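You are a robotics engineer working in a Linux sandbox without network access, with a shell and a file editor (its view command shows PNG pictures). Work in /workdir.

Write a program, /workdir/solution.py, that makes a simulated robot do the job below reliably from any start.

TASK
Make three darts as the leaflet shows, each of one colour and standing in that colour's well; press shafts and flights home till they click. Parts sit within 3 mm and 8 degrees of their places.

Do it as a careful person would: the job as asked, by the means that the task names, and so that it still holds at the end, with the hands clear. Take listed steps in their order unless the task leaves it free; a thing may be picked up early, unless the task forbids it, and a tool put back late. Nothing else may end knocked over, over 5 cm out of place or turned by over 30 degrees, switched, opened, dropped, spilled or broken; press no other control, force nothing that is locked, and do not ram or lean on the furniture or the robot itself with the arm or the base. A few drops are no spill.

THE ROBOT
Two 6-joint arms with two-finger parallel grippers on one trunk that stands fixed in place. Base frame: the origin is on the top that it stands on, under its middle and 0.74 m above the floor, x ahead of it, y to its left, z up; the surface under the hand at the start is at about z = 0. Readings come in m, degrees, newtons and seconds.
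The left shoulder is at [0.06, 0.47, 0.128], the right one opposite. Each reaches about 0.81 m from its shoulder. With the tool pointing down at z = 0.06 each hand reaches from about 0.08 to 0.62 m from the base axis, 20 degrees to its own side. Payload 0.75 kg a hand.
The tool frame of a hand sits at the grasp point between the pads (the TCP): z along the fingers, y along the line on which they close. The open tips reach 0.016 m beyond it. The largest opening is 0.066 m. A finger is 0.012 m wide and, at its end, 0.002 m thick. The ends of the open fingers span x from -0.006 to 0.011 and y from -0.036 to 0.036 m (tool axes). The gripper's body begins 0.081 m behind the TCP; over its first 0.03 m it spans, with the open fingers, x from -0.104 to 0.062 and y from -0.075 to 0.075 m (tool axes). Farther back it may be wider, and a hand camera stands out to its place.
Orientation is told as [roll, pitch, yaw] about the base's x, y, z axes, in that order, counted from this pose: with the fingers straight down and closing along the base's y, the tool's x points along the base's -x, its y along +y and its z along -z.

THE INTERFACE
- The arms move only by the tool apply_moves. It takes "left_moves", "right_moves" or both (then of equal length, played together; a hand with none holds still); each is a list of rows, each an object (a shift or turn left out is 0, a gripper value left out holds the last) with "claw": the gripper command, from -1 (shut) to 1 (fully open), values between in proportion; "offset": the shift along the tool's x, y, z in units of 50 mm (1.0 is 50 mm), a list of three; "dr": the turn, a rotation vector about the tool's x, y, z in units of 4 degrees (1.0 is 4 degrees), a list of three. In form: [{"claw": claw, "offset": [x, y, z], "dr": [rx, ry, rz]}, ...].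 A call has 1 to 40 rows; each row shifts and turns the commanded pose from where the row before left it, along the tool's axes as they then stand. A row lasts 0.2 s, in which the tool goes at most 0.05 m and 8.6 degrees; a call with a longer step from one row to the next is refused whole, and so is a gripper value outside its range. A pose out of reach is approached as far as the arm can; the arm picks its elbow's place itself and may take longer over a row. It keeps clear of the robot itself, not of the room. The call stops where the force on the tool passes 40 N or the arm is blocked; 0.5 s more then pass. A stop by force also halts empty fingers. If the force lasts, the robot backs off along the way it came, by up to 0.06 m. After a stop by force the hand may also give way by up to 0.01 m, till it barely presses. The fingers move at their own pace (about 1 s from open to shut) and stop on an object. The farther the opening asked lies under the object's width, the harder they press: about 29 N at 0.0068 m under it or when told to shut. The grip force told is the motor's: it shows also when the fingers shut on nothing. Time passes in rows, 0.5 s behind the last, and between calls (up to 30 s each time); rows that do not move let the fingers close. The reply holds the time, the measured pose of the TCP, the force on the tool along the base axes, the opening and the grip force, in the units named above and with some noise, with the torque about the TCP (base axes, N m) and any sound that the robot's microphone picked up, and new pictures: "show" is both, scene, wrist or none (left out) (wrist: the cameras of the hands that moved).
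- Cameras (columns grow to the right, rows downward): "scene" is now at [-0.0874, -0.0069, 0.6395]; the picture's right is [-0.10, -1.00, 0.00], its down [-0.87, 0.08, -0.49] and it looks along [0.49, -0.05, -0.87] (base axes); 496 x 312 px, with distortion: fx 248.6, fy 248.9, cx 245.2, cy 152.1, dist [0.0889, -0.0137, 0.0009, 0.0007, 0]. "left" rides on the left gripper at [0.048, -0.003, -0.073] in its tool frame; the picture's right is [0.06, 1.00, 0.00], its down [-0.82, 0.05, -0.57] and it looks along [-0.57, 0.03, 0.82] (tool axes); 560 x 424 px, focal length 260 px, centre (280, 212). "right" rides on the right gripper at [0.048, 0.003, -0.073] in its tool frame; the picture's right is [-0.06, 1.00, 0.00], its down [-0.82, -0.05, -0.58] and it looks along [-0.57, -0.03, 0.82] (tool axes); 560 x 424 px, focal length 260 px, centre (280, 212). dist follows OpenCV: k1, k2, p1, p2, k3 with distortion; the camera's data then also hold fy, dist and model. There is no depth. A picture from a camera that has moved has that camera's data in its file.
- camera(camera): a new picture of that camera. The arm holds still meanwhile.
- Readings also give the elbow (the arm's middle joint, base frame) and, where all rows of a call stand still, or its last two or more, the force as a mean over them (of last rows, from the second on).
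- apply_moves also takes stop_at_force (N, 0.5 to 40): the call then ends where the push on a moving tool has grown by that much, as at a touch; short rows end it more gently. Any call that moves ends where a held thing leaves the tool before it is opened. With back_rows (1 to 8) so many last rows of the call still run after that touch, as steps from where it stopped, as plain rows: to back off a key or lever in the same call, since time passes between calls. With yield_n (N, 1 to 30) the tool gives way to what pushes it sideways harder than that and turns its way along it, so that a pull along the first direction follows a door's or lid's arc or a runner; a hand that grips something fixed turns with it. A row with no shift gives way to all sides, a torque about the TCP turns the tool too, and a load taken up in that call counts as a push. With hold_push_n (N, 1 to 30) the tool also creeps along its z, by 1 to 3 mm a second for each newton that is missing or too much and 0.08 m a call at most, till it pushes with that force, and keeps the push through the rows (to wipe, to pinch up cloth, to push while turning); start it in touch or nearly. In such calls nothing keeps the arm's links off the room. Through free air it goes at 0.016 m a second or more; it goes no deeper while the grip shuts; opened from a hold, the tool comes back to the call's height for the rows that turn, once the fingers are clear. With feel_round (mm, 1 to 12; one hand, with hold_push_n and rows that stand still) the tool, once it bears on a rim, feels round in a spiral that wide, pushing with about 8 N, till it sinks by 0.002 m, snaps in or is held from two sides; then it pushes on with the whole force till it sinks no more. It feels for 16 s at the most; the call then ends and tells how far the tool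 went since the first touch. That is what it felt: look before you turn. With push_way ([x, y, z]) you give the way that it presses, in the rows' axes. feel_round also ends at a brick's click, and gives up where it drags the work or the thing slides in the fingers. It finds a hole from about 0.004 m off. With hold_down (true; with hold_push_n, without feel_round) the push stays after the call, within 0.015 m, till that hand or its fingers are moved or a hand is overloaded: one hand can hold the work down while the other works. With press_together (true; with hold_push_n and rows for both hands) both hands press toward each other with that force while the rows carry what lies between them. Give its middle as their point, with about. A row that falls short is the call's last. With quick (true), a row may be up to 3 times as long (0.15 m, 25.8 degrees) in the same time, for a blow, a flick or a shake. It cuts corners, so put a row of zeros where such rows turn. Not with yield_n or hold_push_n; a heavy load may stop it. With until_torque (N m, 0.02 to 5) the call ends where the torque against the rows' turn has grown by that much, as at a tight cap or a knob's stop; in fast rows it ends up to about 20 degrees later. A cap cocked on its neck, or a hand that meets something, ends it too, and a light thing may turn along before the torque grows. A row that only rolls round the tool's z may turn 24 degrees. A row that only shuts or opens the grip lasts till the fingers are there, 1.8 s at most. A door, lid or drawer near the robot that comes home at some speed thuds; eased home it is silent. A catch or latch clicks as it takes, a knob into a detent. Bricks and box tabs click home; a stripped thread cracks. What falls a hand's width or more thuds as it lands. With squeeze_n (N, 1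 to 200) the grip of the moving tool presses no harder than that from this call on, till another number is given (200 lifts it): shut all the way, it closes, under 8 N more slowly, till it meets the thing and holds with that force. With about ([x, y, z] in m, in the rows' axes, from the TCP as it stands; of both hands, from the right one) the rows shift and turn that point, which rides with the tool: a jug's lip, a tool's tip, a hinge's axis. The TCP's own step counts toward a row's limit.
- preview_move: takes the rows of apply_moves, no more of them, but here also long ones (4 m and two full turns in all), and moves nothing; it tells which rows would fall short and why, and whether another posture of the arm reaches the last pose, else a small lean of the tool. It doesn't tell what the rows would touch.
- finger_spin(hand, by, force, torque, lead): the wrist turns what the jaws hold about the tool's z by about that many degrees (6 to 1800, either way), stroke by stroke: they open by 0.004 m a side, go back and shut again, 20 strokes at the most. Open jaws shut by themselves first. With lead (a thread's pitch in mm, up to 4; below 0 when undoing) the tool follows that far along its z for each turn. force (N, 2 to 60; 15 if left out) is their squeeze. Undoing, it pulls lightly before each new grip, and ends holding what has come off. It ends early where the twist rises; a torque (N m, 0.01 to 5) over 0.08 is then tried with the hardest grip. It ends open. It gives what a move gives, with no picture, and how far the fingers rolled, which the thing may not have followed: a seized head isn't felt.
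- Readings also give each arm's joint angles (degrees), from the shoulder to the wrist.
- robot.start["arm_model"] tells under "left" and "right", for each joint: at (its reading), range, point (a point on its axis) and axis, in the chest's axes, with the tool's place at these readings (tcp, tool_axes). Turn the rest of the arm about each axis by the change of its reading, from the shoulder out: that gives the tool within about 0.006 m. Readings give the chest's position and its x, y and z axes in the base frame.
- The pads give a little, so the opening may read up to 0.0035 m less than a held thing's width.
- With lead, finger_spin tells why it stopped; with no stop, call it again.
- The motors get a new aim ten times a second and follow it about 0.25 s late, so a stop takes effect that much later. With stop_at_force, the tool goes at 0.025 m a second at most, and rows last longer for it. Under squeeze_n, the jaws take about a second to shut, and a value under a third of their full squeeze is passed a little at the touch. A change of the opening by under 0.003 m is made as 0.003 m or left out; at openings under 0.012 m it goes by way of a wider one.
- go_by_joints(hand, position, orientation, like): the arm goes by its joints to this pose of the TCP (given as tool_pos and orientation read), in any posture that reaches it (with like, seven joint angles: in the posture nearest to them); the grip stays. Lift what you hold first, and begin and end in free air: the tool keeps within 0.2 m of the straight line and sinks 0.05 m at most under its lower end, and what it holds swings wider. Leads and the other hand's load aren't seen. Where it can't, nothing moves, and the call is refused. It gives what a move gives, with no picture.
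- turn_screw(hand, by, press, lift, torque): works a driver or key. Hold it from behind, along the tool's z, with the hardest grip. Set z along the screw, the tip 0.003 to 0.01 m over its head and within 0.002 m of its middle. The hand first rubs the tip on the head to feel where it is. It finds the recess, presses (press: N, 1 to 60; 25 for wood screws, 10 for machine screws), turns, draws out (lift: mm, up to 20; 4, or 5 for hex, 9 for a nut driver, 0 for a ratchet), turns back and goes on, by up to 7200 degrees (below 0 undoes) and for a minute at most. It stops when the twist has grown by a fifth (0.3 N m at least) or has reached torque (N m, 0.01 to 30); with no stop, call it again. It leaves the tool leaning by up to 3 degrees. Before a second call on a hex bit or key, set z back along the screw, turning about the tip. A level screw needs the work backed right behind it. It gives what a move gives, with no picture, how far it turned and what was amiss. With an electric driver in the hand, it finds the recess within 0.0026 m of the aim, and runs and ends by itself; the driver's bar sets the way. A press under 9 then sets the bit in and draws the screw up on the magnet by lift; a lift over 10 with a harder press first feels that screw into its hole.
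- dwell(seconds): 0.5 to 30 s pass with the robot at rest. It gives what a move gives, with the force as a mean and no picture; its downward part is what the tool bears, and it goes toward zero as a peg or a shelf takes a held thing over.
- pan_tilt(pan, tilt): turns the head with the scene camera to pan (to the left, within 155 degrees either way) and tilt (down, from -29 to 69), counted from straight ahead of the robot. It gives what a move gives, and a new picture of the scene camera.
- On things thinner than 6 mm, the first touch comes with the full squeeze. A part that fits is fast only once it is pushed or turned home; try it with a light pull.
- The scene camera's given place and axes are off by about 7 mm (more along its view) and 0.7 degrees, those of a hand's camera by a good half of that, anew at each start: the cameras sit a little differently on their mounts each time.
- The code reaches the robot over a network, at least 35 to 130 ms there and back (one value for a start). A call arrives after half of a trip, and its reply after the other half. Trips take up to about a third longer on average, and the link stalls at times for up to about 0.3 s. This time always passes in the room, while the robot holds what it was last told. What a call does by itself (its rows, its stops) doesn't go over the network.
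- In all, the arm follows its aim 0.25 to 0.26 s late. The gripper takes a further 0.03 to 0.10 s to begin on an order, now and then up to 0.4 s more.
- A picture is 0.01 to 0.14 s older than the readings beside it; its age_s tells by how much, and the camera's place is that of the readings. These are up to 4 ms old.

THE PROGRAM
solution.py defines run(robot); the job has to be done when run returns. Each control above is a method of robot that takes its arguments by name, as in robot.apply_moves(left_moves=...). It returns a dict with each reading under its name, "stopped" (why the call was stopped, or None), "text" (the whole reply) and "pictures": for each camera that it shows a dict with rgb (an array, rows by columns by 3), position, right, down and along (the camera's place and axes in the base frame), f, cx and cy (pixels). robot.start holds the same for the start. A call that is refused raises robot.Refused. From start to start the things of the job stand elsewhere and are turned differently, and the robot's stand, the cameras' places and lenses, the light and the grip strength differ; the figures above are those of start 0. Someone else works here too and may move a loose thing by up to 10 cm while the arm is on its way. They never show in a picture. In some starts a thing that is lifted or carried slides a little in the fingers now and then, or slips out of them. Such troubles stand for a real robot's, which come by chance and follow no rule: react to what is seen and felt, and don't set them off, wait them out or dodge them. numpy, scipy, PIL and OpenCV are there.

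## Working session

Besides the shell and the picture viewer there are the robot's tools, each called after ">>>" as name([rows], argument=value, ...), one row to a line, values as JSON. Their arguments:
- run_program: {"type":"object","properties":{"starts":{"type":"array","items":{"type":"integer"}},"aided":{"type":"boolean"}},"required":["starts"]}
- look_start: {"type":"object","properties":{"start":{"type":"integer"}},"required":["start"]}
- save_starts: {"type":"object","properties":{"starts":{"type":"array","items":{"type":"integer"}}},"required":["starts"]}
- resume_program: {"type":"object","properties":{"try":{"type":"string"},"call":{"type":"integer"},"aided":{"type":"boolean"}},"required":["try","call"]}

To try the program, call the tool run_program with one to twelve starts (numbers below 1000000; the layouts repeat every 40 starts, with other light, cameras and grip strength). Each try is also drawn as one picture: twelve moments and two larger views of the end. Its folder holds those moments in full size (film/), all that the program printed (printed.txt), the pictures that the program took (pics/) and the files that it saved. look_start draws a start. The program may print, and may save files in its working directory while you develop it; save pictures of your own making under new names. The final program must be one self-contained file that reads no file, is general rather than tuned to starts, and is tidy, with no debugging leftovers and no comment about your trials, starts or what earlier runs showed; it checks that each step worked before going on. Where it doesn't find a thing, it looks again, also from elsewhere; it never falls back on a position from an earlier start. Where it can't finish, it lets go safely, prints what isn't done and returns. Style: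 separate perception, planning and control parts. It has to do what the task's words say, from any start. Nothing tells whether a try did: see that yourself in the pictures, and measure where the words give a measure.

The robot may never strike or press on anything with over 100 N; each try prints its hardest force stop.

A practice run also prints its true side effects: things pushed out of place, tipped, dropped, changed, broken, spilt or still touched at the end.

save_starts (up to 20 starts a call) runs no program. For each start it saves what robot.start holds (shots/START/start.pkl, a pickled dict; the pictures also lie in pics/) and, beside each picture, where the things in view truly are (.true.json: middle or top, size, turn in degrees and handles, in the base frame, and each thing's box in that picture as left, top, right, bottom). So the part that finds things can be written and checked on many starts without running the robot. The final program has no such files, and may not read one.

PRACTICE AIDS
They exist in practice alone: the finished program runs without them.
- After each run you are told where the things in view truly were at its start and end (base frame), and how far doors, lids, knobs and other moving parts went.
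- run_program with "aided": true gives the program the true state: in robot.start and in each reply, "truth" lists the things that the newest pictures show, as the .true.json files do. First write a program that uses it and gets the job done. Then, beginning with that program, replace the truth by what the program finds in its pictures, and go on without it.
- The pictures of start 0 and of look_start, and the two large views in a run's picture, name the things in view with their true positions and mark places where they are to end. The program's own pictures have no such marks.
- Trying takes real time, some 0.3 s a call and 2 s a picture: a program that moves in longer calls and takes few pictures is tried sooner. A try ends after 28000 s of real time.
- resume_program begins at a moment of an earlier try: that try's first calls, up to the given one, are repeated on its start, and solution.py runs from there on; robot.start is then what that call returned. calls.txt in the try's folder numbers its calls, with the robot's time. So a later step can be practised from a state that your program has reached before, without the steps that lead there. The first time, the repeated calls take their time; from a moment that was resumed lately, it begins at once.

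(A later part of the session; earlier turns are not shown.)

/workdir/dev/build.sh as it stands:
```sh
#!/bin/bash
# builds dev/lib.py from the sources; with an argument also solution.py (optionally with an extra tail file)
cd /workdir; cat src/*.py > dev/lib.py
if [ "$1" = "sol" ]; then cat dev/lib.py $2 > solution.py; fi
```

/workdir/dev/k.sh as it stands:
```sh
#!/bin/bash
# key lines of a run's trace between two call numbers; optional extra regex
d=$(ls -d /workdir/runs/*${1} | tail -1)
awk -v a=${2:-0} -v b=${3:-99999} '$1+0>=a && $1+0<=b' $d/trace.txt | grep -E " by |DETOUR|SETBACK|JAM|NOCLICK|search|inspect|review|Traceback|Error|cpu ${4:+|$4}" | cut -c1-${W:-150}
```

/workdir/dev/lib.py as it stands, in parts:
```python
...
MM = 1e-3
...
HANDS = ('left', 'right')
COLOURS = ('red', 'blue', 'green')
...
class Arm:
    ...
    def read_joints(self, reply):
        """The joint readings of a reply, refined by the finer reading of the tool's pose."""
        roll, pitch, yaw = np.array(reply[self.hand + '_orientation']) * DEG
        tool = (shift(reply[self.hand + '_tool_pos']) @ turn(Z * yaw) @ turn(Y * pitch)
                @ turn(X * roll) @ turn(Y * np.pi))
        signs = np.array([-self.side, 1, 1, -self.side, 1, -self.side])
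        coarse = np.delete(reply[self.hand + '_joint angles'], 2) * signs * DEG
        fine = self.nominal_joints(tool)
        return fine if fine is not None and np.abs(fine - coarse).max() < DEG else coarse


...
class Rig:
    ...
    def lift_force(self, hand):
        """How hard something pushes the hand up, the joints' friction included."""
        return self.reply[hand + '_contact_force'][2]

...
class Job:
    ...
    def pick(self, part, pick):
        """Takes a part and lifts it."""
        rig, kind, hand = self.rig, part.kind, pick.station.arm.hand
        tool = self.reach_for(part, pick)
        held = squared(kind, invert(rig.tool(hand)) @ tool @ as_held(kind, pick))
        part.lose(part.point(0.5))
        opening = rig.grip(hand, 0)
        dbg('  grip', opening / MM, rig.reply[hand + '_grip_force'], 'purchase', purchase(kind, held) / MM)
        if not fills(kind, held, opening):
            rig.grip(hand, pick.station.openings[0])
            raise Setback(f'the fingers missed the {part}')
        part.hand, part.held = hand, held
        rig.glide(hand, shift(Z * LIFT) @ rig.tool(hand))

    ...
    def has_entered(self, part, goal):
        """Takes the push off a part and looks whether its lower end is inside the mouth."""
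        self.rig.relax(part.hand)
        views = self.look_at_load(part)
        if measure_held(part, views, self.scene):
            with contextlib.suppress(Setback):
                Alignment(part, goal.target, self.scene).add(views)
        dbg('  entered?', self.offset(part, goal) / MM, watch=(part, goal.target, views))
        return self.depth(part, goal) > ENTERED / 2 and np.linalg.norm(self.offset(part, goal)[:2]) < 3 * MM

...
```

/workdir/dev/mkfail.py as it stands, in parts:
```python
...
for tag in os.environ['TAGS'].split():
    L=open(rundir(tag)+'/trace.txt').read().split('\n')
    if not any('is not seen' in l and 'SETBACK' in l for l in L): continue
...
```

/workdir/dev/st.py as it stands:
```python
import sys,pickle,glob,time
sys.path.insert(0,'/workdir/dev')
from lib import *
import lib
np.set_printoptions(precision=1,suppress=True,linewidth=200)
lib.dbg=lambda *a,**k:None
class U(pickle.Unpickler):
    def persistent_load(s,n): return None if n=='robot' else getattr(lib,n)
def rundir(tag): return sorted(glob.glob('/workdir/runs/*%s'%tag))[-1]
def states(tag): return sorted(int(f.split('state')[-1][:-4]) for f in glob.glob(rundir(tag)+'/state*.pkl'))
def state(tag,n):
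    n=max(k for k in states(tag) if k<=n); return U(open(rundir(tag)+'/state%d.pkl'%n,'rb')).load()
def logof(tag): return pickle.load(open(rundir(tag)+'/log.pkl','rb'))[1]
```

>>> run_program(starts=[28,23], aided=true)

```text
start 28: the program ran to its end; ended at 99 s after 69 calls; force stops 0; side effects: none; picture: runs/036_start28/film.png
truly, at the start (base frame, m): dart stand middle [0.276, -0.019, 0.016], turned -92.0 degrees; red dart nose middle [0.419, 0.436, 0.014], turned 22.0 degrees; brass collar middle [0.17, -0.006, 0.006], turned -112.0 degrees; blue dart nose middle [0.22, 0.325, 0.023], turned 38.0 degrees; brass collar middle [0.328, -0.444, 0.006], turned -57.0 degrees; green dart nose middle [0.437, 0.098, 0.014], turned 97.0 degrees; brass collar middle [0.173, -0.192, 0.015], turned -156.0 degrees; red dart shaft middle [0.38, 0.173, 0.071], turned -90.0 degrees; red dart flight middle [0.292, -0.163, 0.007], turned -120.0 degrees; blue dart shaft middle [0.38, 0.303, 0.071], turned -90.0 degrees; blue dart flight middle [0.426, -0.155, 0.007], turned -112.0 degrees; green dart shaft middle [0.38, 0.238, 0.071], turned -90.0 degrees; green dart flight middle [0.382, -0.05, 0.014], turned -149.0 degrees; shaft board middle [0.32, 0.238, 0.017], turned -90.0 degrees; dart leaflet middle [0.566, -0.028, 0.133], turned -90.0 degrees; flight board middle [0.32, -0.293, 0.011], turned -90.0 degrees
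truly, at the end (base frame, m): dart stand middle [0.276, -0.019, 0.016], turned -92.0 degrees; red dart nose middle [0.419, 0.436, 0.014], turned 22.0 degrees; brass collar middle [0.17, -0.006, 0.006], turned -112.0 degrees; blue dart nose middle [0.22, 0.325, 0.023], turned 38.0 degrees; brass collar middle [0.31, -0.451, 0.006], turned -61.0 degrees; green dart nose middle [0.437, 0.098, 0.014], turned 97.0 degrees; brass collar middle [0.173, -0.192, 0.015], turned -156.0 degrees; red dart shaft middle [0.38, 0.173, 0.071], turned -90.0 degrees; red dart flight middle [0.292, -0.163, 0.007], turned -120.0 degrees; blue dart shaft middle [0.38, 0.303, 0.071], turned -90.0 degrees; blue dart flight middle [0.426, -0.155, 0.007], turned -112.0 degrees; green dart shaft middle [0.38, 0.238, 0.071], turned -90.0 degrees; green dart flight middle [0.382, -0.05, 0.014], turned -149.0 degrees; flight board middle [0.32, -0.293, 0.011], turned -90.0 degrees; shaft board middle [0.32, 0.238, 0.017], turned -90.0 degrees; dart leaflet middle [0.566, -0.028, 0.133], turned -90.0 degrees
brass collar 1.0 plan [-23.1  -9.6] got (array([-17.4,  -6.9,  -0. ]), np.float64(1.0))

start 23: the program ran to its end; ended at 169 s after 111 calls; force stops 0; side effects: none; picture: runs/036_start23/film.png
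truly, at the start (base frame, m): dart stand middle [0.296, -0.03, 0.016], turned -98.0 degrees; red dart nose middle [0.157, 0.008, 0.014], turned -54.0 degrees; brass collar middle [0.431, -0.3, 0.015], turned 135.0 degrees; blue dart nose middle [0.363, 0.183, 0.023], turned -10.0 degrees; brass collar middle [0.215, -0.281, 0.015], turned -89.0 degrees; green dart nose middle [0.157, 0.175, 0.009], turned 89.0 degrees; brass collar middle [0.176, -0.309, 0.007], turned -86.0 degrees; red dart shaft middle [0.389, 0.161, 0.071], turned -89.0 degrees; red dart flight middle [0.304, -0.396, 0.023], turned -72.0 degrees; blue dart shaft middle [0.388, 0.291, 0.071], turned -90.0 degrees; blue dart flight middle [0.4, -0.438, 0.014], turned -170.0 degrees; green dart shaft middle [0.389, 0.226, 0.071], turned -89.0 degrees; green dart flight middle [0.31, -0.255, 0.023], turned -116.0 degrees; shaft board middle [0.329, 0.226, 0.017], turned -90.0 degrees; flight board middle [0.333, -0.306, 0.011], turned -89.0 degrees; dart leaflet middle [0.577, -0.038, 0.133], turned -89.0 degrees
truly, at the end (base frame, m): dart stand middle [0.296, -0.03, 0.016], turned -98.0 degrees; red dart nose middle [0.157, 0.008, 0.014], turned -54.0 degrees; brass collar middle [0.431, -0.3, 0.015], turned 135.0 degrees; blue dart nose middle [0.363, 0.183, 0.023], turned -10.0 degrees; brass collar middle [0.224, -0.263, 0.015], turned -94.0 degrees; green dart nose middle [0.155, 0.153, 0.009], turned -92.0 degrees; brass collar middle [0.176, -0.309, 0.007], turned -86.0 degrees; red dart shaft middle [0.389, 0.161, 0.071], turned -89.0 degrees; red dart flight middle [0.316, -0.423, 0.013], turned -109.0 degrees; blue dart shaft middle [0.388, 0.291, 0.071], turned -90.0 degrees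; blue dart flight middle [0.446, -0.454, 0.007], turned -168.0 degrees; green dart shaft middle [0.389, 0.226, 0.071], turned -89.0 degrees; green dart flight middle [0.308, -0.273, 0.016], turned -89.0 degrees; flight board middle [0.333, -0.306, 0.011], turned -89.0 degrees; shaft board middle [0.329, 0.226, 0.017], turned -90.0 degrees; dart leaflet middle [0.577, -0.038, 0.133], turned -89.0 degrees
green nose 0.0 plan [-17.2 -41.6] got (array([ -1.6, -21.3,   0.6]), np.float64(0.0))
brass collar 1.0 plan [ 9.6 23.1] got (array([ 8.9, 17.3,  0.6]), np.float64(1.0))
red flight 0.1 plan [ 11.9 -28.6] got (array([ 13.1, -32.4, -10. ]), np.float64(0.1))
blue flight 0.0 plan [ 65.6 -27.2] got (array([ 51.6, -13.6,  -8.5]), np.float64(0.1))
green flight 0.1 plan [  9.6 -23.1] got (array([ -1.6, -21.5,  -8.9]), np.float64(0.1))
```

```bash
cd /workdir && cp -r src tmp/src_v7 && dev/build.sh sol dev/tail.py
```

```text
(no output)
```

>>> run_program(starts=[31,32,33,34,35,36,37,38,39,68,44,46], aided=true)

```text
start 31: the program ran to its end; ended at 713 s after 485 calls; force stops 0; side effects: none; picture: runs/037_start31/film.png
truly, at the start (base frame, m): dart stand middle [0.245, -0.013, 0.016], turned -82.0 degrees; red dart nose middle [0.409, 0.055, 0.014], turned 74.0 degrees; brass collar middle [0.176, -0.304, 0.015], turned 46.0 degrees; blue dart nose middle [0.351, 0.018, 0.014], turned -59.0 degrees; brass collar middle [0.406, -0.334, 0.015], turned -112.0 degrees; green dart nose middle [0.419, 0.198, 0.023], turned -11.0 degrees; brass collar middle [0.201, -0.377, 0.015], turned 175.0 degrees; red dart shaft middle [0.368, 0.18, 0.071], turned -90.0 degrees; red dart flight middle [0.428, -0.378, 0.023], turned -47.0 degrees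; blue dart shaft middle [0.369, 0.31, 0.071], turned -90.0 degrees; blue dart flight middle [0.404, -0.105, 0.014], turned 10.0 degrees; green dart shaft middle [0.369, 0.245, 0.071], turned -90.0 degrees; green dart flight middle [0.345, -0.452, 0.014], turned 178.0 degrees; flight board middle [0.305, -0.286, 0.011], turned -90.0 degrees; dart leaflet middle [0.553, -0.022, 0.133], turned -90.0 degrees; shaft board middle [0.308, 0.245, 0.017], turned -90.0 degrees
truly, at the end (base frame, m): dart stand middle [0.245, -0.013, 0.016], turned -82.0 degrees; red dart nose middle [0.234, 0.061, 0.036], turned 72.0 degrees; brass collar middle [0.245, -0.013, 0.056], turned 88.0 degrees; blue dart nose middle [0.244, -0.013, 0.036], turned -66.0 degrees; brass collar middle [0.255, -0.088, 0.056], turned 142.0 degrees; green dart nose middle [0.255, -0.088, 0.036], turned 51.0 degrees; brass collar middle [0.234, 0.061, 0.056], turned 84.0 degrees; red dart shaft middle [0.234, 0.061, 0.096], turned 165.0 degrees; red dart flight middle [0.235, 0.065, 0.166], turned 164.0 degrees; blue dart shaft middle [0.244, -0.013, 0.096], turned -97.0 degrees; blue dart flight middle [0.246, -0.009, 0.166], turned 163.0 degrees; green dart shaft middle [0.255, -0.088, 0.096], turned 123.0 degrees; green dart flight middle [0.257, -0.083, 0.166], turned 163.0 degrees; flight board middle [0.305, -0.286, 0.011], turned -90.0 degrees; shaft board middle [0.308, 0.246, 0.017], turned -90.0 degrees; dart leaflet middle [0.553, -0.022, 0.133], turned -90.0 degrees
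All three darts are made.

start 32: the program ran to its end; ended at 719 s after 497 calls; force stops 0; side effects: none; picture: runs/037_start32/film.png
truly, at the start (base frame, m): dart stand middle [0.263, -0.002, 0.016], turned -92.0 degrees; red dart nose middle [0.408, 0.18, 0.023], turned 50.0 degrees; brass collar middle [0.173, -0.246, 0.015], turned 179.0 degrees; blue dart nose middle [0.285, 0.258, 0.023], turned 31.0 degrees; brass collar middle [0.498, -0.301, 0.006], turned 51.0 degrees; green dart nose middle [0.356, 0.066, 0.014], turned -106.0 degrees; brass collar middle [0.197, -0.4, 0.007], turned -2.0 degrees; red dart shaft middle [0.374, 0.189, 0.071], turned -91.0 degrees; red dart flight middle [0.183, -0.309, 0.023], turned -32.0 degrees; blue dart shaft middle [0.376, 0.319, 0.071], turned -91.0 degrees; blue dart flight middle [0.416, -0.07, 0.014], turned -95.0 degrees; green dart shaft middle [0.375, 0.254, 0.071], turned -91.0 degrees; green dart flight middle [0.332, -0.451, 0.014], turned 72.0 degrees; flight board middle [0.303, -0.276, 0.011], turned -91.0 degrees; dart leaflet middle [0.555, -0.016, 0.133], turned -91.0 degrees; shaft board middle [0.315, 0.255, 0.017], turned -91.0 degrees
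truly, at the end (base frame, m): dart stand middle [0.263, -0.002, 0.016], turned -92.0 degrees; red dart nose middle [0.267, 0.073, 0.036], turned 137.0 degrees; brass collar middle [0.263, -0.002, 0.056], turned -46.0 degrees; blue dart nose middle [0.263, -0.002, 0.036], turned 31.0 degrees; brass collar middle [0.261, -0.077, 0.056], turned 95.0 degrees; green dart nose middle [0.261, -0.077, 0.036], turned -108.0 degrees; brass collar middle [0.267, 0.073, 0.056], turned 70.0 degrees; red dart shaft middle [0.267, 0.073, 0.096], turned -123.0 degrees; red dart flight middle [0.268, 0.077, 0.166], turned 164.0 degrees; blue dart shaft middle [0.263, -0.002, 0.096], turned -74.0 degrees; blue dart flight middle [0.262, -0.006, 0.166], turned -16.0 degrees; green dart shaft middle [0.261, -0.077, 0.096], turned -150.0 degrees; green dart flight middle [0.263, -0.073, 0.166], turned 147.0 degrees; shaft board middle [0.314, 0.256, 0.017], turned -91.0 degrees; flight board middle [0.303, -0.276, 0.011], turned -91.0 degrees; dart leaflet middle [0.555, -0.016, 0.133], turned -91.0 degrees
All three darts are made.

start 33: the program ran to its end; ended at 763 s after 526 calls; force stops 0; side effects: none; picture: runs/037_start33/film.png
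truly, at the start (base frame, m): dart stand middle [0.292, -0.04, 0.016], turned -94.0 degrees; red dart nose middle [0.354, 0.102, 0.009], turned -3.0 degrees; brass collar middle [0.4, -0.477, 0.006], turned 103.0 degrees; blue dart nose middle [0.414, 0.046, 0.014], turned -176.0 degrees; brass collar middle [0.204, -0.336, 0.015], turned 58.0 degrees; green dart nose middle [0.211, -0.05, 0.014], turned -29.0 degrees; brass collar middle [0.206, -0.219, 0.015], turned -89.0 degrees; red dart shaft middle [0.38, 0.173, 0.071], turned -90.0 degrees; red dart flight middle [0.445, -0.314, 0.023], turned 13.0 degrees; blue dart shaft middle [0.38, 0.303, 0.071], turned -90.0 degrees; blue dart flight middle [0.282, -0.457, 0.014], turned -167.0 degrees; green dart shaft middle [0.38, 0.238, 0.071], turned -90.0 degrees; green dart flight middle [0.423, -0.085, 0.014], turned 80.0 degrees; shaft board middle [0.32, 0.238, 0.017], turned -90.0 degrees; flight board middle [0.32, -0.293, 0.011], turned -90.0 degrees; dart leaflet middle [0.566, -0.028, 0.133], turned -90.0 degrees
truly, at the end (base frame, m): dart stand middle [0.292, -0.04, 0.016], turned -94.0 degrees; red dart nose middle [0.297, 0.035, 0.036], turned -51.0 degrees; brass collar middle [0.287, -0.115, 0.056], turned 162.0 degrees; blue dart nose middle [0.292, -0.04, 0.036], turned 92.0 degrees; brass collar middle [0.296, 0.035, 0.056], turned -165.0 degrees; green dart nose middle [0.287, -0.115, 0.036], turned -27.0 degrees; brass collar middle [0.292, -0.04, 0.056], turned 74.0 degrees; red dart shaft middle [0.297, 0.035, 0.096], turned -28.0 degrees; red dart flight middle [0.299, 0.039, 0.166], turned 151.0 degrees; blue dart shaft middle [0.292, -0.04, 0.096], turned 119.0 degrees; blue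 dart flight middle [0.293, -0.036, 0.166], turned 164.0 degrees; green dart shaft middle [0.287, -0.115, 0.096], turned -151.0 degrees; green dart flight middle [0.291, -0.115, 0.166], turned 87.0 degrees; flight board middle [0.32, -0.293, 0.011], turned -90.0 degrees; shaft board middle [0.319, 0.239, 0.017], turned -90.0 degrees; dart leaflet middle [0.566, -0.028, 0.133], turned -90.0 degrees
Setback with the green dart: the green nose is not where it was.
All three darts are made.

start 34: the program ran to its end; ended at 956 s after 634 calls; force stops 0; side effects: none; picture: runs/037_start34/film.png
truly, at the start (base frame, m): dart stand middle [0.27, -0.017, 0.016], turned -94.0 degrees; red dart nose middle [0.232, 0.277, 0.023], turned 146.0 degrees; brass collar middle [0.416, -0.15, 0.006], turned 46.0 degrees; blue dart nose middle [0.393, 0.006, 0.014], turned -170.0 degrees; brass collar middle [0.399, -0.477, 0.006], turned -108.0 degrees; green dart nose middle [0.361, 0.244, 0.023], turned 115.0 degrees; brass collar middle [0.097, -0.351, 0.006], turned -14.0 degrees; red dart shaft middle [0.387, 0.174, 0.071], turned -92.0 degrees; red dart flight middle [0.44, -0.394, 0.023], turned 16.0 degrees; blue dart shaft middle [0.391, 0.304, 0.071], turned -92.0 degrees; blue dart flight middle [0.181, -0.038, 0.014], turned -16.0 degrees; green dart shaft middle [0.389, 0.239, 0.071], turned -92.0 degrees; green dart flight middle [0.169, 0.02, 0.014], turned 127.0 degrees; shaft board middle [0.329, 0.241, 0.017], turned -92.0 degrees; flight board middle [0.313, -0.29, 0.011], turned -92.0 degrees; dart leaflet middle [0.567, -0.033, 0.133], turned -92.0 degrees
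truly, at the end (base frame, m): dart stand middle [0.27, -0.017, 0.016], turned -94.0 degrees; red dart nose middle [0.275, 0.058, 0.036], turned 110.0 degrees; brass collar middle [0.265, -0.093, 0.056], turned -87.0 degrees; blue dart nose middle [0.27, -0.017, 0.036], turned -172.0 degrees; brass collar middle [0.27, -0.017, 0.056], turned 12.0 degrees; green dart nose middle [0.264, -0.093, 0.036], turned 28.0 degrees; brass collar middle [0.275, 0.058, 0.056], turned 123.0 degrees; red dart shaft middle [0.275, 0.058, 0.096], turned -150.0 degrees; red dart flight middle [0.277, 0.061, 0.166], turned 149.0 degrees; blue dart shaft middle [0.27, -0.017, 0.096], turned -166.0 degrees; blue dart flight middle [0.272, -0.013, 0.166], turned 152.0 degrees; green dart shaft middle [0.264, -0.093, 0.096], turned -180.0 degrees; green dart flight middle [0.261, -0.09, 0.166], turned -134.0 degrees; flight board middle [0.313, -0.29, 0.011], turned -92.0 degrees; shaft board middle [0.329, 0.241, 0.017], turned -92.0 degrees; dart leaflet middle [0.567, -0.033, 0.133], turned -92.0 degrees
Setback with the red dart: the red nose is not where it was.
Setback with the green dart: the green flight is not where it was.
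All three darts are made.

start 35: the program ran to its end; ended at 822 s after 553 calls; force stops 0; side effects: none; picture: runs/037_start35/film.png
truly, at the start (base frame, m): dart stand middle [0.264, -0.024, 0.016], turned -94.0 degrees; red dart nose middle [0.267, 0.106, 0.009], turned 176.0 degrees; brass collar middle [0.186, -0.393, 0.015], turned -93.0 degrees; blue dart nose middle [0.186, 0.302, 0.023], turned 121.0 degrees; brass collar middle [0.35, -0.073, 0.006], turned -38.0 degrees; green dart nose middle [0.401, 0.18, 0.023], turned -1.0 degrees; red dart shaft middle [0.374, 0.17, 0.071], turned -88.0 degrees; red dart flight middle [0.163, -0.227, 0.011], turned -20.0 degrees; blue dart shaft middle [0.37, 0.3, 0.071], turned -88.0 degrees; blue dart flight middle [0.233, -0.2, 0.023], turned -165.0 degrees; green dart shaft middle [0.372, 0.235, 0.071], turned -88.0 degrees; green dart flight middle [0.267, -0.328, 0.023], turned 32.0 degrees; shaft board middle [0.312, 0.234, 0.017], turned -89.0 degrees; dart leaflet middle [0.565, -0.026, 0.133], turned -88.0 degrees; flight board middle [0.326, -0.297, 0.011], turned -88.0 degrees
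truly, at the end (base frame, m): dart stand middle [0.264, -0.025, 0.016], turned -94.0 degrees; red dart nose middle [0.27, 0.05, 0.036], turned -101.0 degrees; brass collar middle [0.27, 0.05, 0.056], turned 162.0 degrees; blue dart nose middle [0.264, -0.025, 0.036], turned -87.0 degrees; brass collar middle [0.265, -0.025, 0.056], turned -67.0 degrees; green dart nose middle [0.259, -0.099, 0.036], turned 74.0 degrees; brass collar middle [0.259, -0.098, 0.056], turned 123.0 degrees; red dart shaft middle [0.27, 0.05, 0.096], turned -15.0 degrees; red dart flight middle [0.275, 0.051, 0.166], turned 92.0 degrees; blue dart shaft middle [0.264, -0.025, 0.096], turned -135.0 degrees; blue dart flight middle [0.262, -0.021, 0.166], turned -153.0 degrees; green dart shaft middle [0.259, -0.099, 0.096], turned -90.0 degrees; green dart flight middle [0.26, -0.095, 0.166], turned 159.0 degrees; flight board middle [0.326, -0.297, 0.011], turned -88.0 degrees; shaft board middle [0.311, 0.234, 0.017], turned -88.0 degrees; dart leaflet middle [0.565, -0.026, 0.133], turned -88.0 degrees
All three darts are made.

start 36: the program ran to its end; ended at 633 s after 454 calls; force stops 0; side effects: none; picture: runs/037_start36/film.png
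truly, at the start (base frame, m): dart stand middle [0.295, -0.042, 0.016], turned -88.0 degrees; red dart nose middle [0.192, 0.303, 0.023], turned -53.0 degrees; brass collar middle [0.412, 0.027, 0.006], turned -78.0 degrees; blue dart nose middle [0.241, 0.28, 0.023], turned 50.0 degrees; brass collar middle [0.392, -0.247, 0.015], turned -21.0 degrees; green dart nose middle [0.435, 0.443, 0.014], turned -103.0 degrees; brass collar middle [0.307, -0.398, 0.015], turned -55.0 degrees; red dart shaft middle [0.397, 0.174, 0.071], turned -89.0 degrees; red dart flight middle [0.426, -0.382, 0.023], turned -36.0 degrees; blue dart shaft middle [0.396, 0.304, 0.071], turned -90.0 degrees; blue dart flight middle [0.191, -0.11, 0.014], turned -158.0 degrees; green dart shaft middle [0.396, 0.239, 0.071], turned -89.0 degrees; green dart flight middle [0.476, -0.266, 0.023], turned 21.0 degrees; shaft board middle [0.336, 0.239, 0.017], turned -90.0 degrees; flight board middle [0.341, -0.293, 0.011], turned -89.0 degrees; dart leaflet middle [0.585, -0.025, 0.133], turned -89.0 degrees
truly, at the end (base frame, m): dart stand middle [0.295, -0.042, 0.016], turned -88.0 degrees; red dart nose middle [0.293, 0.033, 0.036], turned -23.0 degrees; brass collar middle [0.293, 0.033, 0.056], turned 13.0 degrees; blue dart nose middle [0.295, -0.042, 0.036], turned 157.0 degrees; brass collar middle [0.295, -0.041, 0.056], turned 55.0 degrees; green dart nose middle [0.297, -0.117, 0.036], turned 94.0 degrees; brass collar middle [0.297, -0.117, 0.056], turned -10.0 degrees; red dart shaft middle [0.293, 0.033, 0.096], turned 0.0 degrees; red dart flight middle [0.295, 0.037, 0.166], turned 146.0 degrees; blue dart shaft middle [0.295, -0.042, 0.096], turned -166.0 degrees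; blue dart flight middle [0.297, -0.046, 0.166], turned 32.0 degrees; green dart shaft middle [0.297, -0.117, 0.096], turned 150.0 degrees; green dart flight middle [0.3, -0.114, 0.166], turned 137.0 degrees; flight board middle [0.342, -0.292, 0.011], turned -90.0 degrees; shaft board middle [0.336, 0.239, 0.017], turned -89.0 degrees; dart leaflet middle [0.585, -0.025, 0.133], turned -89.0 degrees
All three darts are made.

start 37: the program ran to its end; ended at 704 s after 491 calls; force stops 0; side effects: none; picture: runs/037_start37/film.png
truly, at the start (base frame, m): dart stand middle [0.276, -0.025, 0.016], turned -86.0 degrees; red dart nose middle [0.19, -0.127, 0.014], turned 160.0 degrees; brass collar middle [0.401, -0.369, 0.015], turned -174.0 degrees; blue dart nose middle [0.407, 0.345, 0.023], turned 115.0 degrees; green dart nose middle [0.174, 0.184, 0.023], turned -90.0 degrees; brass collar middle [0.181, -0.351, 0.015], turned 80.0 degrees; red dart shaft middle [0.376, 0.182, 0.071], turned -91.0 degrees; red dart flight middle [0.458, -0.28, 0.023], turned 80.0 degrees; blue dart shaft middle [0.377, 0.312, 0.071], turned -91.0 degrees; blue dart flight middle [0.383, -0.124, 0.014], turned 65.0 degrees; green dart shaft middle [0.376, 0.247, 0.071], turned -91.0 degrees; green dart flight middle [0.43, -0.223, 0.023], turned -56.0 degrees; shaft board middle [0.316, 0.248, 0.017], turned -91.0 degrees; dart leaflet middle [0.56, -0.02, 0.133], turned -90.0 degrees; flight board middle [0.311, -0.283, 0.011], turned -90.0 degrees
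truly, at the end (base frame, m): dart stand middle [0.276, -0.025, 0.016], turned -86.0 degrees; red dart nose middle [0.271, 0.05, 0.036], turned 161.0 degrees; brass collar middle [0.276, -0.025, 0.056], turned 1.0 degrees; blue dart nose middle [0.276, -0.025, 0.036], turned 159.0 degrees; brass collar middle [0.282, -0.1, 0.056], turned 70.0 degrees; green dart nose middle [0.282, -0.1, 0.036], turned 75.0 degrees; red dart shaft middle [0.271, 0.05, 0.096], turned -89.0 degrees; red dart flight middle [0.275, 0.051, 0.166], turned 105.0 degrees; blue dart shaft middle [0.276, -0.025, 0.096], turned -151.0 degrees; blue dart flight middle [0.278, -0.02, 0.166], turned 162.0 degrees; green dart shaft middle [0.282, -0.1, 0.096], turned -166.0 degrees; green dart flight middle [0.285, -0.097, 0.166], turned 122.0 degrees; flight board middle [0.311, -0.284, 0.011], turned -91.0 degrees; shaft board middle [0.316, 0.249, 0.017], turned -90.0 degrees; dart leaflet middle [0.56, -0.02, 0.133], turned -90.0 degrees
All three darts are made.

start 38: the program ran to its end; ended at 752 s after 498 calls; force stops 0; side effects: none; picture: runs/037_start38/film.png
truly, at the start (base frame, m): dart stand middle [0.281, -0.006, 0.016], turned -85.0 degrees; red dart nose middle [0.183, -0.085, 0.014], turned 128.0 degrees; blue dart nose middle [0.362, 0.336, 0.023], turned -67.0 degrees; green dart nose middle [0.172, -0.019, 0.014], turned -16.0 degrees; brass collar middle [0.418, -0.197, 0.015], turned -121.0 degrees; red dart shaft middle [0.393, 0.18, 0.071], turned -93.0 degrees; red dart flight middle [0.377, -0.216, 0.023], turned -123.0 degrees; blue dart shaft middle [0.4, 0.31, 0.071], turned -93.0 degrees; blue dart flight middle [0.259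, -0.252, 0.023], turned 155.0 degrees; green dart shaft middle [0.397, 0.245, 0.071], turned -93.0 degrees; green dart flight middle [0.194, -0.43, 0.014], turned 52.0 degrees; shaft board middle [0.336, 0.249, 0.017], turned -93.0 degrees; flight board middle [0.306, -0.282, 0.011], turned -93.0 degrees; dart leaflet middle [0.568, -0.031, 0.133], turned -93.0 degrees
truly, at the end (base frame, m): dart stand middle [0.281, -0.006, 0.016], turned -85.0 degrees; brass collar middle [0.288, -0.08, 0.056], turned -72.0 degrees; blue dart nose middle [0.281, -0.005, 0.036], turned -66.0 degrees; brass collar middle [0.281, -0.006, 0.056], turned -93.0 degrees; green dart nose middle [0.288, -0.08, 0.036], turned -16.0 degrees; red dart shaft middle [0.274, 0.069, 0.096], turned 121.0 degrees; red dart flight middle [0.277, 0.073, 0.166], turned 145.0 degrees; blue dart shaft middle [0.281, -0.005, 0.096], turned -75.0 degrees; blue dart flight middle [0.285, -0.007, 0.166], turned 75.0 degrees; green dart shaft middle [0.288, -0.08, 0.096], turned -166.0 degrees; green dart flight middle [0.289, -0.076, 0.166], turned 166.0 degrees; flight board middle [0.306, -0.282, 0.011], turned -93.0 degrees; shaft board middle [0.336, 0.249, 0.017], turned -93.0 degrees; dart leaflet middle [0.568, -0.031, 0.133], turned -93.0 degrees
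Setback with the blue dart: the blue flight is not where it was.
All three darts are made.

start 39: the program ran to its end; ended at 741 s after 491 calls; force stops 0; side effects: none; picture: runs/037_start39/film.png
truly, at the start (base frame, m): dart stand middle [0.261, -0.045, 0.016], turned -85.0 degrees; red dart nose middle [0.186, 0.252, 0.023], turned 112.0 degrees; brass collar middle [0.253, -0.406, 0.015], turned 162.0 degrees; blue dart nose middle [0.369, 0.407, 0.014], turned 160.0 degrees; green dart nose middle [0.319, 0.283, 0.023], turned 8.0 degrees; brass collar middle [0.305, -0.226, 0.015], turned -82.0 degrees; red dart shaft middle [0.379, 0.167, 0.071], turned -89.0 degrees; red dart flight middle [0.445, -0.29, 0.023], turned -139.0 degrees; blue dart shaft middle [0.378, 0.297, 0.071], turned -89.0 degrees; blue dart flight middle [0.429, -0.154, 0.014], turned -154.0 degrees; green dart shaft middle [0.379, 0.232, 0.071], turned -89.0 degrees; green dart flight middle [0.348, -0.111, 0.014], turned 89.0 degrees; shaft board middle [0.318, 0.232, 0.017], turned -89.0 degrees; dart leaflet middle [0.568, -0.032, 0.133], turned -89.0 degrees; flight board middle [0.325, -0.299, 0.011], turned -89.0 degrees
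truly, at the end (base frame, m): dart stand middle [0.261, -0.045, 0.016], turned -85.0 degrees; red dart nose middle [0.254, 0.029, 0.036], turned 110.0 degrees; brass collar middle [0.254, 0.029, 0.056], turned 51.0 degrees; blue dart nose middle [0.261, -0.046, 0.036], turned -5.0 degrees; brass collar middle [0.261, -0.046, 0.056], turned -90.0 degrees; green dart nose middle [0.268, -0.12, 0.036], turned -68.0 degrees; brass collar middle [0.268, -0.12, 0.056], turned -18.0 degrees; red dart shaft middle [0.254, 0.029, 0.096], turned -1.0 degrees; red dart flight middle [0.258, 0.029, 0.166], turned 91.0 degrees; blue dart shaft middle [0.261, -0.046, 0.096], turned 151.0 degrees; blue dart flight middle [0.264, -0.05, 0.166], turned 36.0 degrees; green dart shaft middle [0.268, -0.12, 0.096], turned -18.0 degrees; green dart flight middle [0.27, -0.116, 0.166], turned 148.0 degrees; flight board middle [0.324, -0.299, 0.011], turned -89.0 degrees; shaft board middle [0.318, 0.232, 0.017], turned -89.0 degrees; dart leaflet middle [0.568, -0.032, 0.133], turned -89.0 degrees
Setback with the red dart: the red flight is not where it was.
All three darts are made.

start 68: the program ran to its end; ended at 807 s after 546 calls; force stops 0; side effects: none; picture: runs/037_start68/film.png
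truly, at the start (base frame, m): dart stand middle [0.276, -0.019, 0.016], turned -92.0 degrees; red dart nose middle [0.419, 0.436, 0.014], turned 22.0 degrees; brass collar middle [0.17, -0.006, 0.006], turned -112.0 degrees; blue dart nose middle [0.22, 0.325, 0.023], turned 38.0 degrees; brass collar middle [0.328, -0.444, 0.006], turned -57.0 degrees; green dart nose middle [0.437, 0.098, 0.014], turned 97.0 degrees; brass collar middle [0.173, -0.192, 0.015], turned -156.0 degrees; red dart shaft middle [0.38, 0.173, 0.071], turned -90.0 degrees; red dart flight middle [0.292, -0.163, 0.007], turned -120.0 degrees; blue dart shaft middle [0.38, 0.303, 0.071], turned -90.0 degrees; blue dart flight middle [0.426, -0.155, 0.007], turned -112.0 degrees; green dart shaft middle [0.38, 0.238, 0.071], turned -90.0 degrees; green dart flight middle [0.382, -0.05, 0.014], turned -149.0 degrees; dart leaflet middle [0.566, -0.028, 0.133], turned -90.0 degrees; shaft board middle [0.32, 0.238, 0.017], turned -90.0 degrees; flight board middle [0.32, -0.293, 0.011], turned -90.0 degrees
truly, at the end (base frame, m): dart stand middle [0.276, -0.019, 0.016], turned -92.0 degrees; red dart nose middle [0.278, 0.056, 0.036], turned 158.0 degrees; brass collar middle [0.278, 0.056, 0.056], turned -125.0 degrees; blue dart nose middle [0.275, -0.019, 0.036], turned 33.0 degrees; brass collar middle [0.272, -0.094, 0.056], turned 18.0 degrees; green dart nose middle [0.272, -0.094, 0.036], turned -56.0 degrees; brass collar middle [0.276, -0.019, 0.056], turned 125.0 degrees; red dart shaft middle [0.278, 0.056, 0.096], turned 2.0 degrees; red dart flight middle [0.276, 0.06, 0.166], turned -150.0 degrees; blue dart shaft middle [0.275, -0.019, 0.096], turned -15.0 degrees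; blue dart flight middle [0.28, -0.018, 0.166], turned 105.0 degrees; green dart shaft middle [0.272, -0.094, 0.096], turned -29.0 degrees; green dart flight middle [0.271, -0.099, 0.166], turned -18.0 degrees; flight board middle [0.319, -0.291, 0.011], turned -91.0 degrees; shaft board middle [0.319, 0.238, 0.017], turned -90.0 degrees; dart leaflet middle [0.566, -0.028, 0.133], turned -90.0 degrees
All three darts are made.

start 44: the program ran to its end; ended at 733 s after 518 calls; force stops 0; side effects: none; picture: runs/037_start44/film.png
truly, at the start (base frame, m): dart stand middle [0.242, -0.041, 0.016], turned -82.0 degrees; red dart nose middle [0.387, -0.001, 0.014], turned -37.0 degrees; brass collar middle [0.448, -0.287, 0.015], turned 147.0 degrees; blue dart nose middle [0.34, 0.162, 0.023], turned -103.0 degrees; brass collar middle [0.219, -0.275, 0.015], turned -104.0 degrees; green dart nose middle [0.363, 0.253, 0.023], turned 134.0 degrees; brass collar middle [0.366, -0.169, 0.006], turned 61.0 degrees; red dart shaft middle [0.391, 0.151, 0.071], turned -91.0 degrees; red dart flight middle [0.285, -0.384, 0.023], turned 159.0 degrees; blue dart shaft middle [0.393, 0.281, 0.071], turned -91.0 degrees; blue dart flight middle [0.363, -0.069, 0.014], turned -39.0 degrees; green dart shaft middle [0.392, 0.216, 0.071], turned -91.0 degrees; green dart flight middle [0.225, -0.383, 0.023], turned -57.0 degrees; shaft board middle [0.332, 0.217, 0.017], turned -91.0 degrees; flight board middle [0.322, -0.314, 0.011], turned -91.0 degrees; dart leaflet middle [0.573, -0.054, 0.133], turned -91.0 degrees
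truly, at the end (base frame, m): dart stand middle [0.242, -0.041, 0.016], turned -82.0 degrees; red dart nose middle [0.231, 0.034, 0.036], turned 84.0 degrees; brass collar middle [0.253, -0.115, 0.056], turned -155.0 degrees; blue dart nose middle [0.241, -0.041, 0.036], turned 109.0 degrees; brass collar middle [0.241, -0.041, 0.056], turned -143.0 degrees; green dart nose middle [0.252, -0.115, 0.036], turned 40.0 degrees; brass collar middle [0.231, 0.034, 0.056], turned 125.0 degrees; red dart shaft middle [0.231, 0.034, 0.096], turned -30.0 degrees; red dart flight middle [0.233, 0.038, 0.166], turned 152.0 degrees; blue dart shaft middle [0.241, -0.041, 0.096], turned -89.0 degrees; blue dart flight middle [0.243, -0.037, 0.166], turned 158.0 degrees; green dart shaft middle [0.252, -0.115, 0.096], turned -15.0 degrees; green dart flight middle [0.255, -0.111, 0.166], turned 140.0 degrees; flight board middle [0.322, -0.314, 0.011], turned -91.0 degrees; shaft board middle [0.331, 0.217, 0.017], turned -91.0 degrees; dart leaflet middle [0.573, -0.054, 0.133], turned -91.0 degrees
All three darts are made.

start 46: the program ran to its end; ended at 927 s after 631 calls; force stops 0; side effects: none; picture: runs/037_start46/film.png
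truly, at the start (base frame, m): dart stand middle [0.295, -0.025, 0.016], turned -80.0 degrees; red dart nose middle [0.297, 0.393, 0.014], turned -163.0 degrees; brass collar middle [0.404, -0.17, 0.006], turned 142.0 degrees; blue dart nose middle [0.478, 0.212, 0.009], turned 87.0 degrees; green dart nose middle [0.408, 0.004, 0.014], turned 74.0 degrees; red dart shaft middle [0.36, 0.167, 0.071], turned -89.0 degrees; red dart flight middle [0.195, -0.359, 0.023], turned -73.0 degrees; blue dart shaft middle [0.358, 0.297, 0.071], turned -89.0 degrees; blue dart flight middle [0.428, -0.295, 0.023], turned 93.0 degrees; green dart shaft middle [0.359, 0.232, 0.071], turned -89.0 degrees; green dart flight middle [0.402, -0.088, 0.014], turned 152.0 degrees; shaft board middle [0.299, 0.231, 0.017], turned -89.0 degrees; flight board middle [0.307, -0.3, 0.011], turned -89.0 degrees; dart leaflet middle [0.549, -0.031, 0.133], turned -89.0 degrees
truly, at the end (base frame, m): dart stand middle [0.295, -0.025, 0.016], turned -80.0 degrees; brass collar middle [0.296, -0.025, 0.056], turned 27.0 degrees; blue dart nose middle [0.295, -0.025, 0.036], turned -10.0 degrees; brass collar middle [0.309, -0.098, 0.056], turned -52.0 degrees; green dart nose middle [0.308, -0.099, 0.036], turned 30.0 degrees; brass collar middle [0.281, 0.049, 0.056], turned 172.0 degrees; red dart shaft middle [0.282, 0.049, 0.096], turned 150.0 degrees; red dart flight middle [0.28, 0.053, 0.166], turned -150.0 degrees; blue dart shaft middle [0.295, -0.025, 0.096], turned 165.0 degrees; blue dart flight middle [0.297, -0.021, 0.166], turned 154.0 degrees; green dart shaft middle [0.308, -0.099, 0.096], turned -2.0 degrees; green dart flight middle [0.312, -0.101, 0.166], turned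 64.0 degrees; flight board middle [0.307, -0.301, 0.011], turned -89.0 degrees; shaft board middle [0.298, 0.231, 0.017], turned -89.0 degrees; dart leaflet middle [0.549, -0.031, 0.133], turned -89.0 degrees
Setback with the blue dart: the brass collar is not seen in the fingers.
All three darts are made.
```

```bash
cd /workdir && cat > dev/audit.py <<'E'
# audit.py tags : end state from the last truths, events, and things that moved away from the hands (aided runs)
from st import *
import re
for tag in sys.argv[1:]:
    log=logof(tag); L=open(rundir(tag)+'/trace.txt').read().split('\n'); last={}; col=[]; moves=[]; fmax=0
    for i,(n,k,r) in enumerate(log):
        if 'left_tool_pos' not in r: continue
        fmax=max(fmax,*(np.linalg.norm(r[h+'_contact_force']) for h in HANDS))
        T=r.get('truth',[]) if k.get('show') else []
        for t in T:
            c=np.array(t['centre'])
            if 'collar' in t['name']: continue
            if t['name'] in last:
                j,c0,t0=last[t['name']]
                d=np.linalg.norm(c-c0)
                held=any(x[2][h+'_grip_force']>2 and min(np.linalg.norm(x[2][h+'_tool_pos']-p) for p in (c,c0))<0.075 for x in log[max(j-1,0):i+1] if 'left_tool_pos' in x[2] for h in HANDS)
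                if d>0.0035 and not held: moves.append('%s@%d-%d:%.0f'%(t['name'].replace('dart ',''),j+1,i+1,d/MM))
            last[t['name']]=(i,c,t.get('tilt'))
        c=[np.array(t['centre']) for t in T if 'collar' in t['name']]
        if len(c)==3: col=c
    ok=len(col)==3
    for d in COLOURS:
        n,s,f=(last['%s dart %s'%(d,k)][1] for k in ('nose','shaft','flight'))
        ok&=abs(n[2]-.036)<.0011 and abs(s[2]-.096)<.0011 and abs(f[2]-.166)<.0011 and any(np.linalg.norm(c-n-(0,0,.02))<.0025 for c in col) and all(last['%s dart %s'%(d,k)][2]<=2 for k in ('nose','shaft','flight'))
    cnt={w:sum(w in l for l in L) for w in ('DETOUR','FREE','JAM','NOCLICK','EASED','TOUCH','entered?','survey')}
    print(tag[-7:],'OK' if ok else 'BAD','F%.0f'%fmax,' '.join('%s%d'%(w[:3],c) for w,c in cnt.items() if c-(w=='survey')),'|',*moves,'|',*[re.sub(r' +',' ',l)[:75] for l in L if 'SETBACK' in l][:4])
E
cd dev; ./py audit.py $(ls ../runs | grep -E "^03[47]_")
```

```text
start21 OK F18 DET1 EAS2 | red nose@112-116:85 |  116 159.9 SETBACK red nose the red nose is not where it was 
start22 OK F18 DET1 | |
start23 OK F17 DET3 EAS2 | |  193 300.0 SETBACK green shaft the green nose is not seen where it should b
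start24 OK F16 EAS1 | |
start25 OK F20 DET4 EAS1 | |  509 749.9 SETBACK red flight the red flight is not where it was 
start26 OK F19 EAS1 | |  296 448.7 SETBACK blue collar the brass collar is not where it was 
start27 OK F16 DET2 EAS1 | |  171 247.7 SETBACK green shaft the green nose is not seen where it should b
start28 BAD F34 DET2 TOU1 sur6 | |  404 595.1 SETBACK blue flight the right hand finds no clear way   464 678.4 SETBACK red flight no hand can take the red flight to its place   466 681.4 SETBACK red flight no hand can take the red flight to its place   526 752.9 SETBACK red flight no hand can take the red flight to its place 
start29 OK F18 EAS3 | |  260 373.6 SETBACK green collar the right hand finds no clear way 
start30 OK F21 DET2 TOU2 | |
start31 OK F20 EAS2 | |
start32 OK F18 DET1 EAS2 TOU1 | |
start33 OK F17 DET2 EAS3 | green nose@56-60:59 |  60 76.0 SETBACK green nose the green nose is not where it was 
start34 OK F17 DET4 JAM2 EAS4 ent1 | red nose@119-123:98 green flight@427-432:10 |  123 166.1 SETBACK red nose the red nose is not where it was   432 639.3 SETBACK green flight the green flight is not where it was 
start35 OK F19 DET3 EAS2 | |
start36 OK F18 EAS1 | |
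start37 OK F17 DET1 EAS1 | |
start38 OK F18 DET1 EAS1 | blue flight@366-380:81 |  380 559.6 SETBACK blue flight the blue flight is not where it was 
start39 OK F17 EAS3 | red flight@408-423:66 |  423 632.8 SETBACK red flight the red flight is not where it was 
start44 OK F19 DET2 EAS3 | |
start46 OK F16 DET3 EAS3 | |  378 554.1 SETBACK blue collar the brass collar is not seen in the fingers 
start68 OK F17 DET2 EAS2 | |
```

```bash
cd /workdir && awk '$1+0>=420 && $1+0<=440' runs/037_start34/trace.txt | cut -c1-170; W=150 dev/k.sh 037_start34 | grep -B1 JAM; echo; awk '$1+0>=362 && $1+0<=392' runs/037_start46/trace.txt | cut -c1-170; echo; awk '$1+0>=396 && $1+0<=408' runs/034_start28/trace.txt | cut -c1-170; grep -h -B3 -A2 TOUCH runs/034_start30/trace.txt runs/037_start32/trace.txt | cut -c1-130
```

```text
 420 618.6   travel left 2 [-75.1  24.7  85.1  -1.1  73.   62.4] 22.00
 423 625.0   reach True moved 1.6 turned 0.5 [ 0.1 -2.1 48. ]
 425 628.4    settle [0.4 0.6 1.6]
 426 630.2    settle [ 0.   1.  -0.3]
 427 631.1   reach True moved 1.7 turned 0.7 [-1.7  1.1  0.7] | err [-0.2 -0.6  1.9] t84
 428 633.0    settle [ 0.8 -0.2 -1.3]
 429 634.8    settle [-0.1  0.7 -1.1]
 430 636.6    settle [-0.1  0.3  1.6]
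 431 638.5    settle [-0.7  0.9 -1.1]
 432 639.3   reach False moved 0.0 turned 0.0 [-0.1  1.4 -1.5] | err [-6.2  2.4  8.9] t87
 432 639.3 SETBACK green flight the green flight is not where it was 
 436 642.5   travel left 1 [-64.7   7.3  86.7 -18.1  78.   53.9] 22.00
 438 645.1   search green flight [168.8  19.4  25. ] 1 [179.8  15.7   9.1] None
 438 645.1 saved 438
 438 645.1 green flight DETOUR 6.79 3.88 False
 439 645.1   travel left 1 [-22. -10.  94.   0.  92.   0.] 22.00
 309 443.7 brass collar by right cost 2.1 tilt 0.00
 337 488.6   JAM brass collar
--
 510 754.0 blue flight by right cost 2.7 tilt 44.00
 551 818.7   JAM blue flight

 364 532.5   reach True moved 0.6 turned 0.0 [-0.4  1.  43.9]
 366 535.5    settle [ 0.3  1.2 -1.5]
 367 537.3    settle [0.9 0.4 0.7]
 368 539.1    settle [1.1 0.5 0.9]
 369 540.9    settle [-0.4 -1.1 -1.7]
 370 542.7    settle [ 0.4  0.3 -0.9]
 371 543.5   reach True moved 0.1 turned 0.0 [ 0.2  0.4 -1.2] | err [ 0.1  2.  -0.1] t0
 372 544.6   grip 13.80 32.80 purchase 9.75
 374 545.8   travel right 2 [  62.6   31.5   50.    -1.1   99.4 -129.2] 22.00
 376 549.8   travel left 1 [-39.3   3.7 105.8 -44.9  81.8  32.1] 22.00
 378 554.1     register dark [0.2 1.3] 33.36 0.80
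 378 554.1     held first 0.43 0.15
 378 554.1     held best 0.43 0.15 10
 378 554.1 SETBACK blue collar the brass collar is not seen in the fingers 
 382 557.1   travel right 2 [75.5 26.  87.7  0.5 67.5 93.2] 22.00
 385 567.3    settle [-0.7  0.1 -1.2]
 389 570.9   travel right 1 [ 74.6  -0.4 101.8  15.9  66.1  72.8] 22.00
 391 573.5   search brass collar [164.4 -24.9  25. ] 1 [164.4 -24.5   5.2] None
 391 573.5 saved 391
 391 573.5 brass collar by right cost 2.2 tilt 12.00
 392 573.5   travel right 1 [ 75.1  17.5  99.9   2.9  51.9 -13.9] 22.00

 396 582.4   search blue flight [ 380.7 -108.2   25. ] 1 [ 366.  -128.4   15.2] None
 396 582.4 blue flight by right cost 4.9 tilt 44.00
 397 582.4   travel right 1 [ 35.4   4.  132.   73.1  22.1 -76. ] 22.00
 400 589.4   reach True moved 6.9 turned 7.1 [ 5.4  0.7 50.8]
 402 592.5    settle [ 2.4 -2.4  3.4]
 403 594.3    settle [ 1.5 -1.3  3.2]
 403 594.3    TOUCH 21.80 13.70
 404 595.1 SETBACK blue flight the right hand finds no clear way 
 407 598.1 saved 407
 407 598.1 blue flight DETOUR 8.48 0.59 False
 408 598.1   travel right 2 [ 37.7   9.5 115.4  29.5  39.  -30.1] 22.00
 430 604.2    settle [ 1.4 -0.6  1.2]
 431 605.9    settle [ 1.3 -0.4  1.2]
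 432 607.7    settle [-0.  -1.   1.2]
 432 607.7    TOUCH 18.00 14.10
 434 609.2   reach True moved 0.8 turned 0.7 [ 0.3 -0.3  2.2] | err [ 6.4 -1.3 -0.5] t87
 435 611.0    settle [ 1.4 -0.5  0.9]
 435 611.0    TOUCH 19.30 14.90
 437 612.5   reach True moved 0.2 turned 0.6 [-0.7 -1.1  0.7] | err [ 6.5 -1.1 -0.5] t87
 438 613.6   grip 10.10 32.70 purchase 11.62
--
 326 460.8   travel right 2 [ 38.8 -15.4 142.   -6.1  67.9 -47.3] 22.00
 329 466.4   reach True moved 0.2 turned 0.5 [ 2.5  0.7 46.6]
 331 469.4    settle [ 0.3  0.4 -0.4]
 331 469.4    TOUCH 15.30 14.50
 333 471.0   reach True moved 0.4 turned 0.1 [ 0.6  0.4 -0.6] | err [-1.2 -0.9  0.6] t90
 334 472.2   grip 13.70 25.50 purchase 7.88
```

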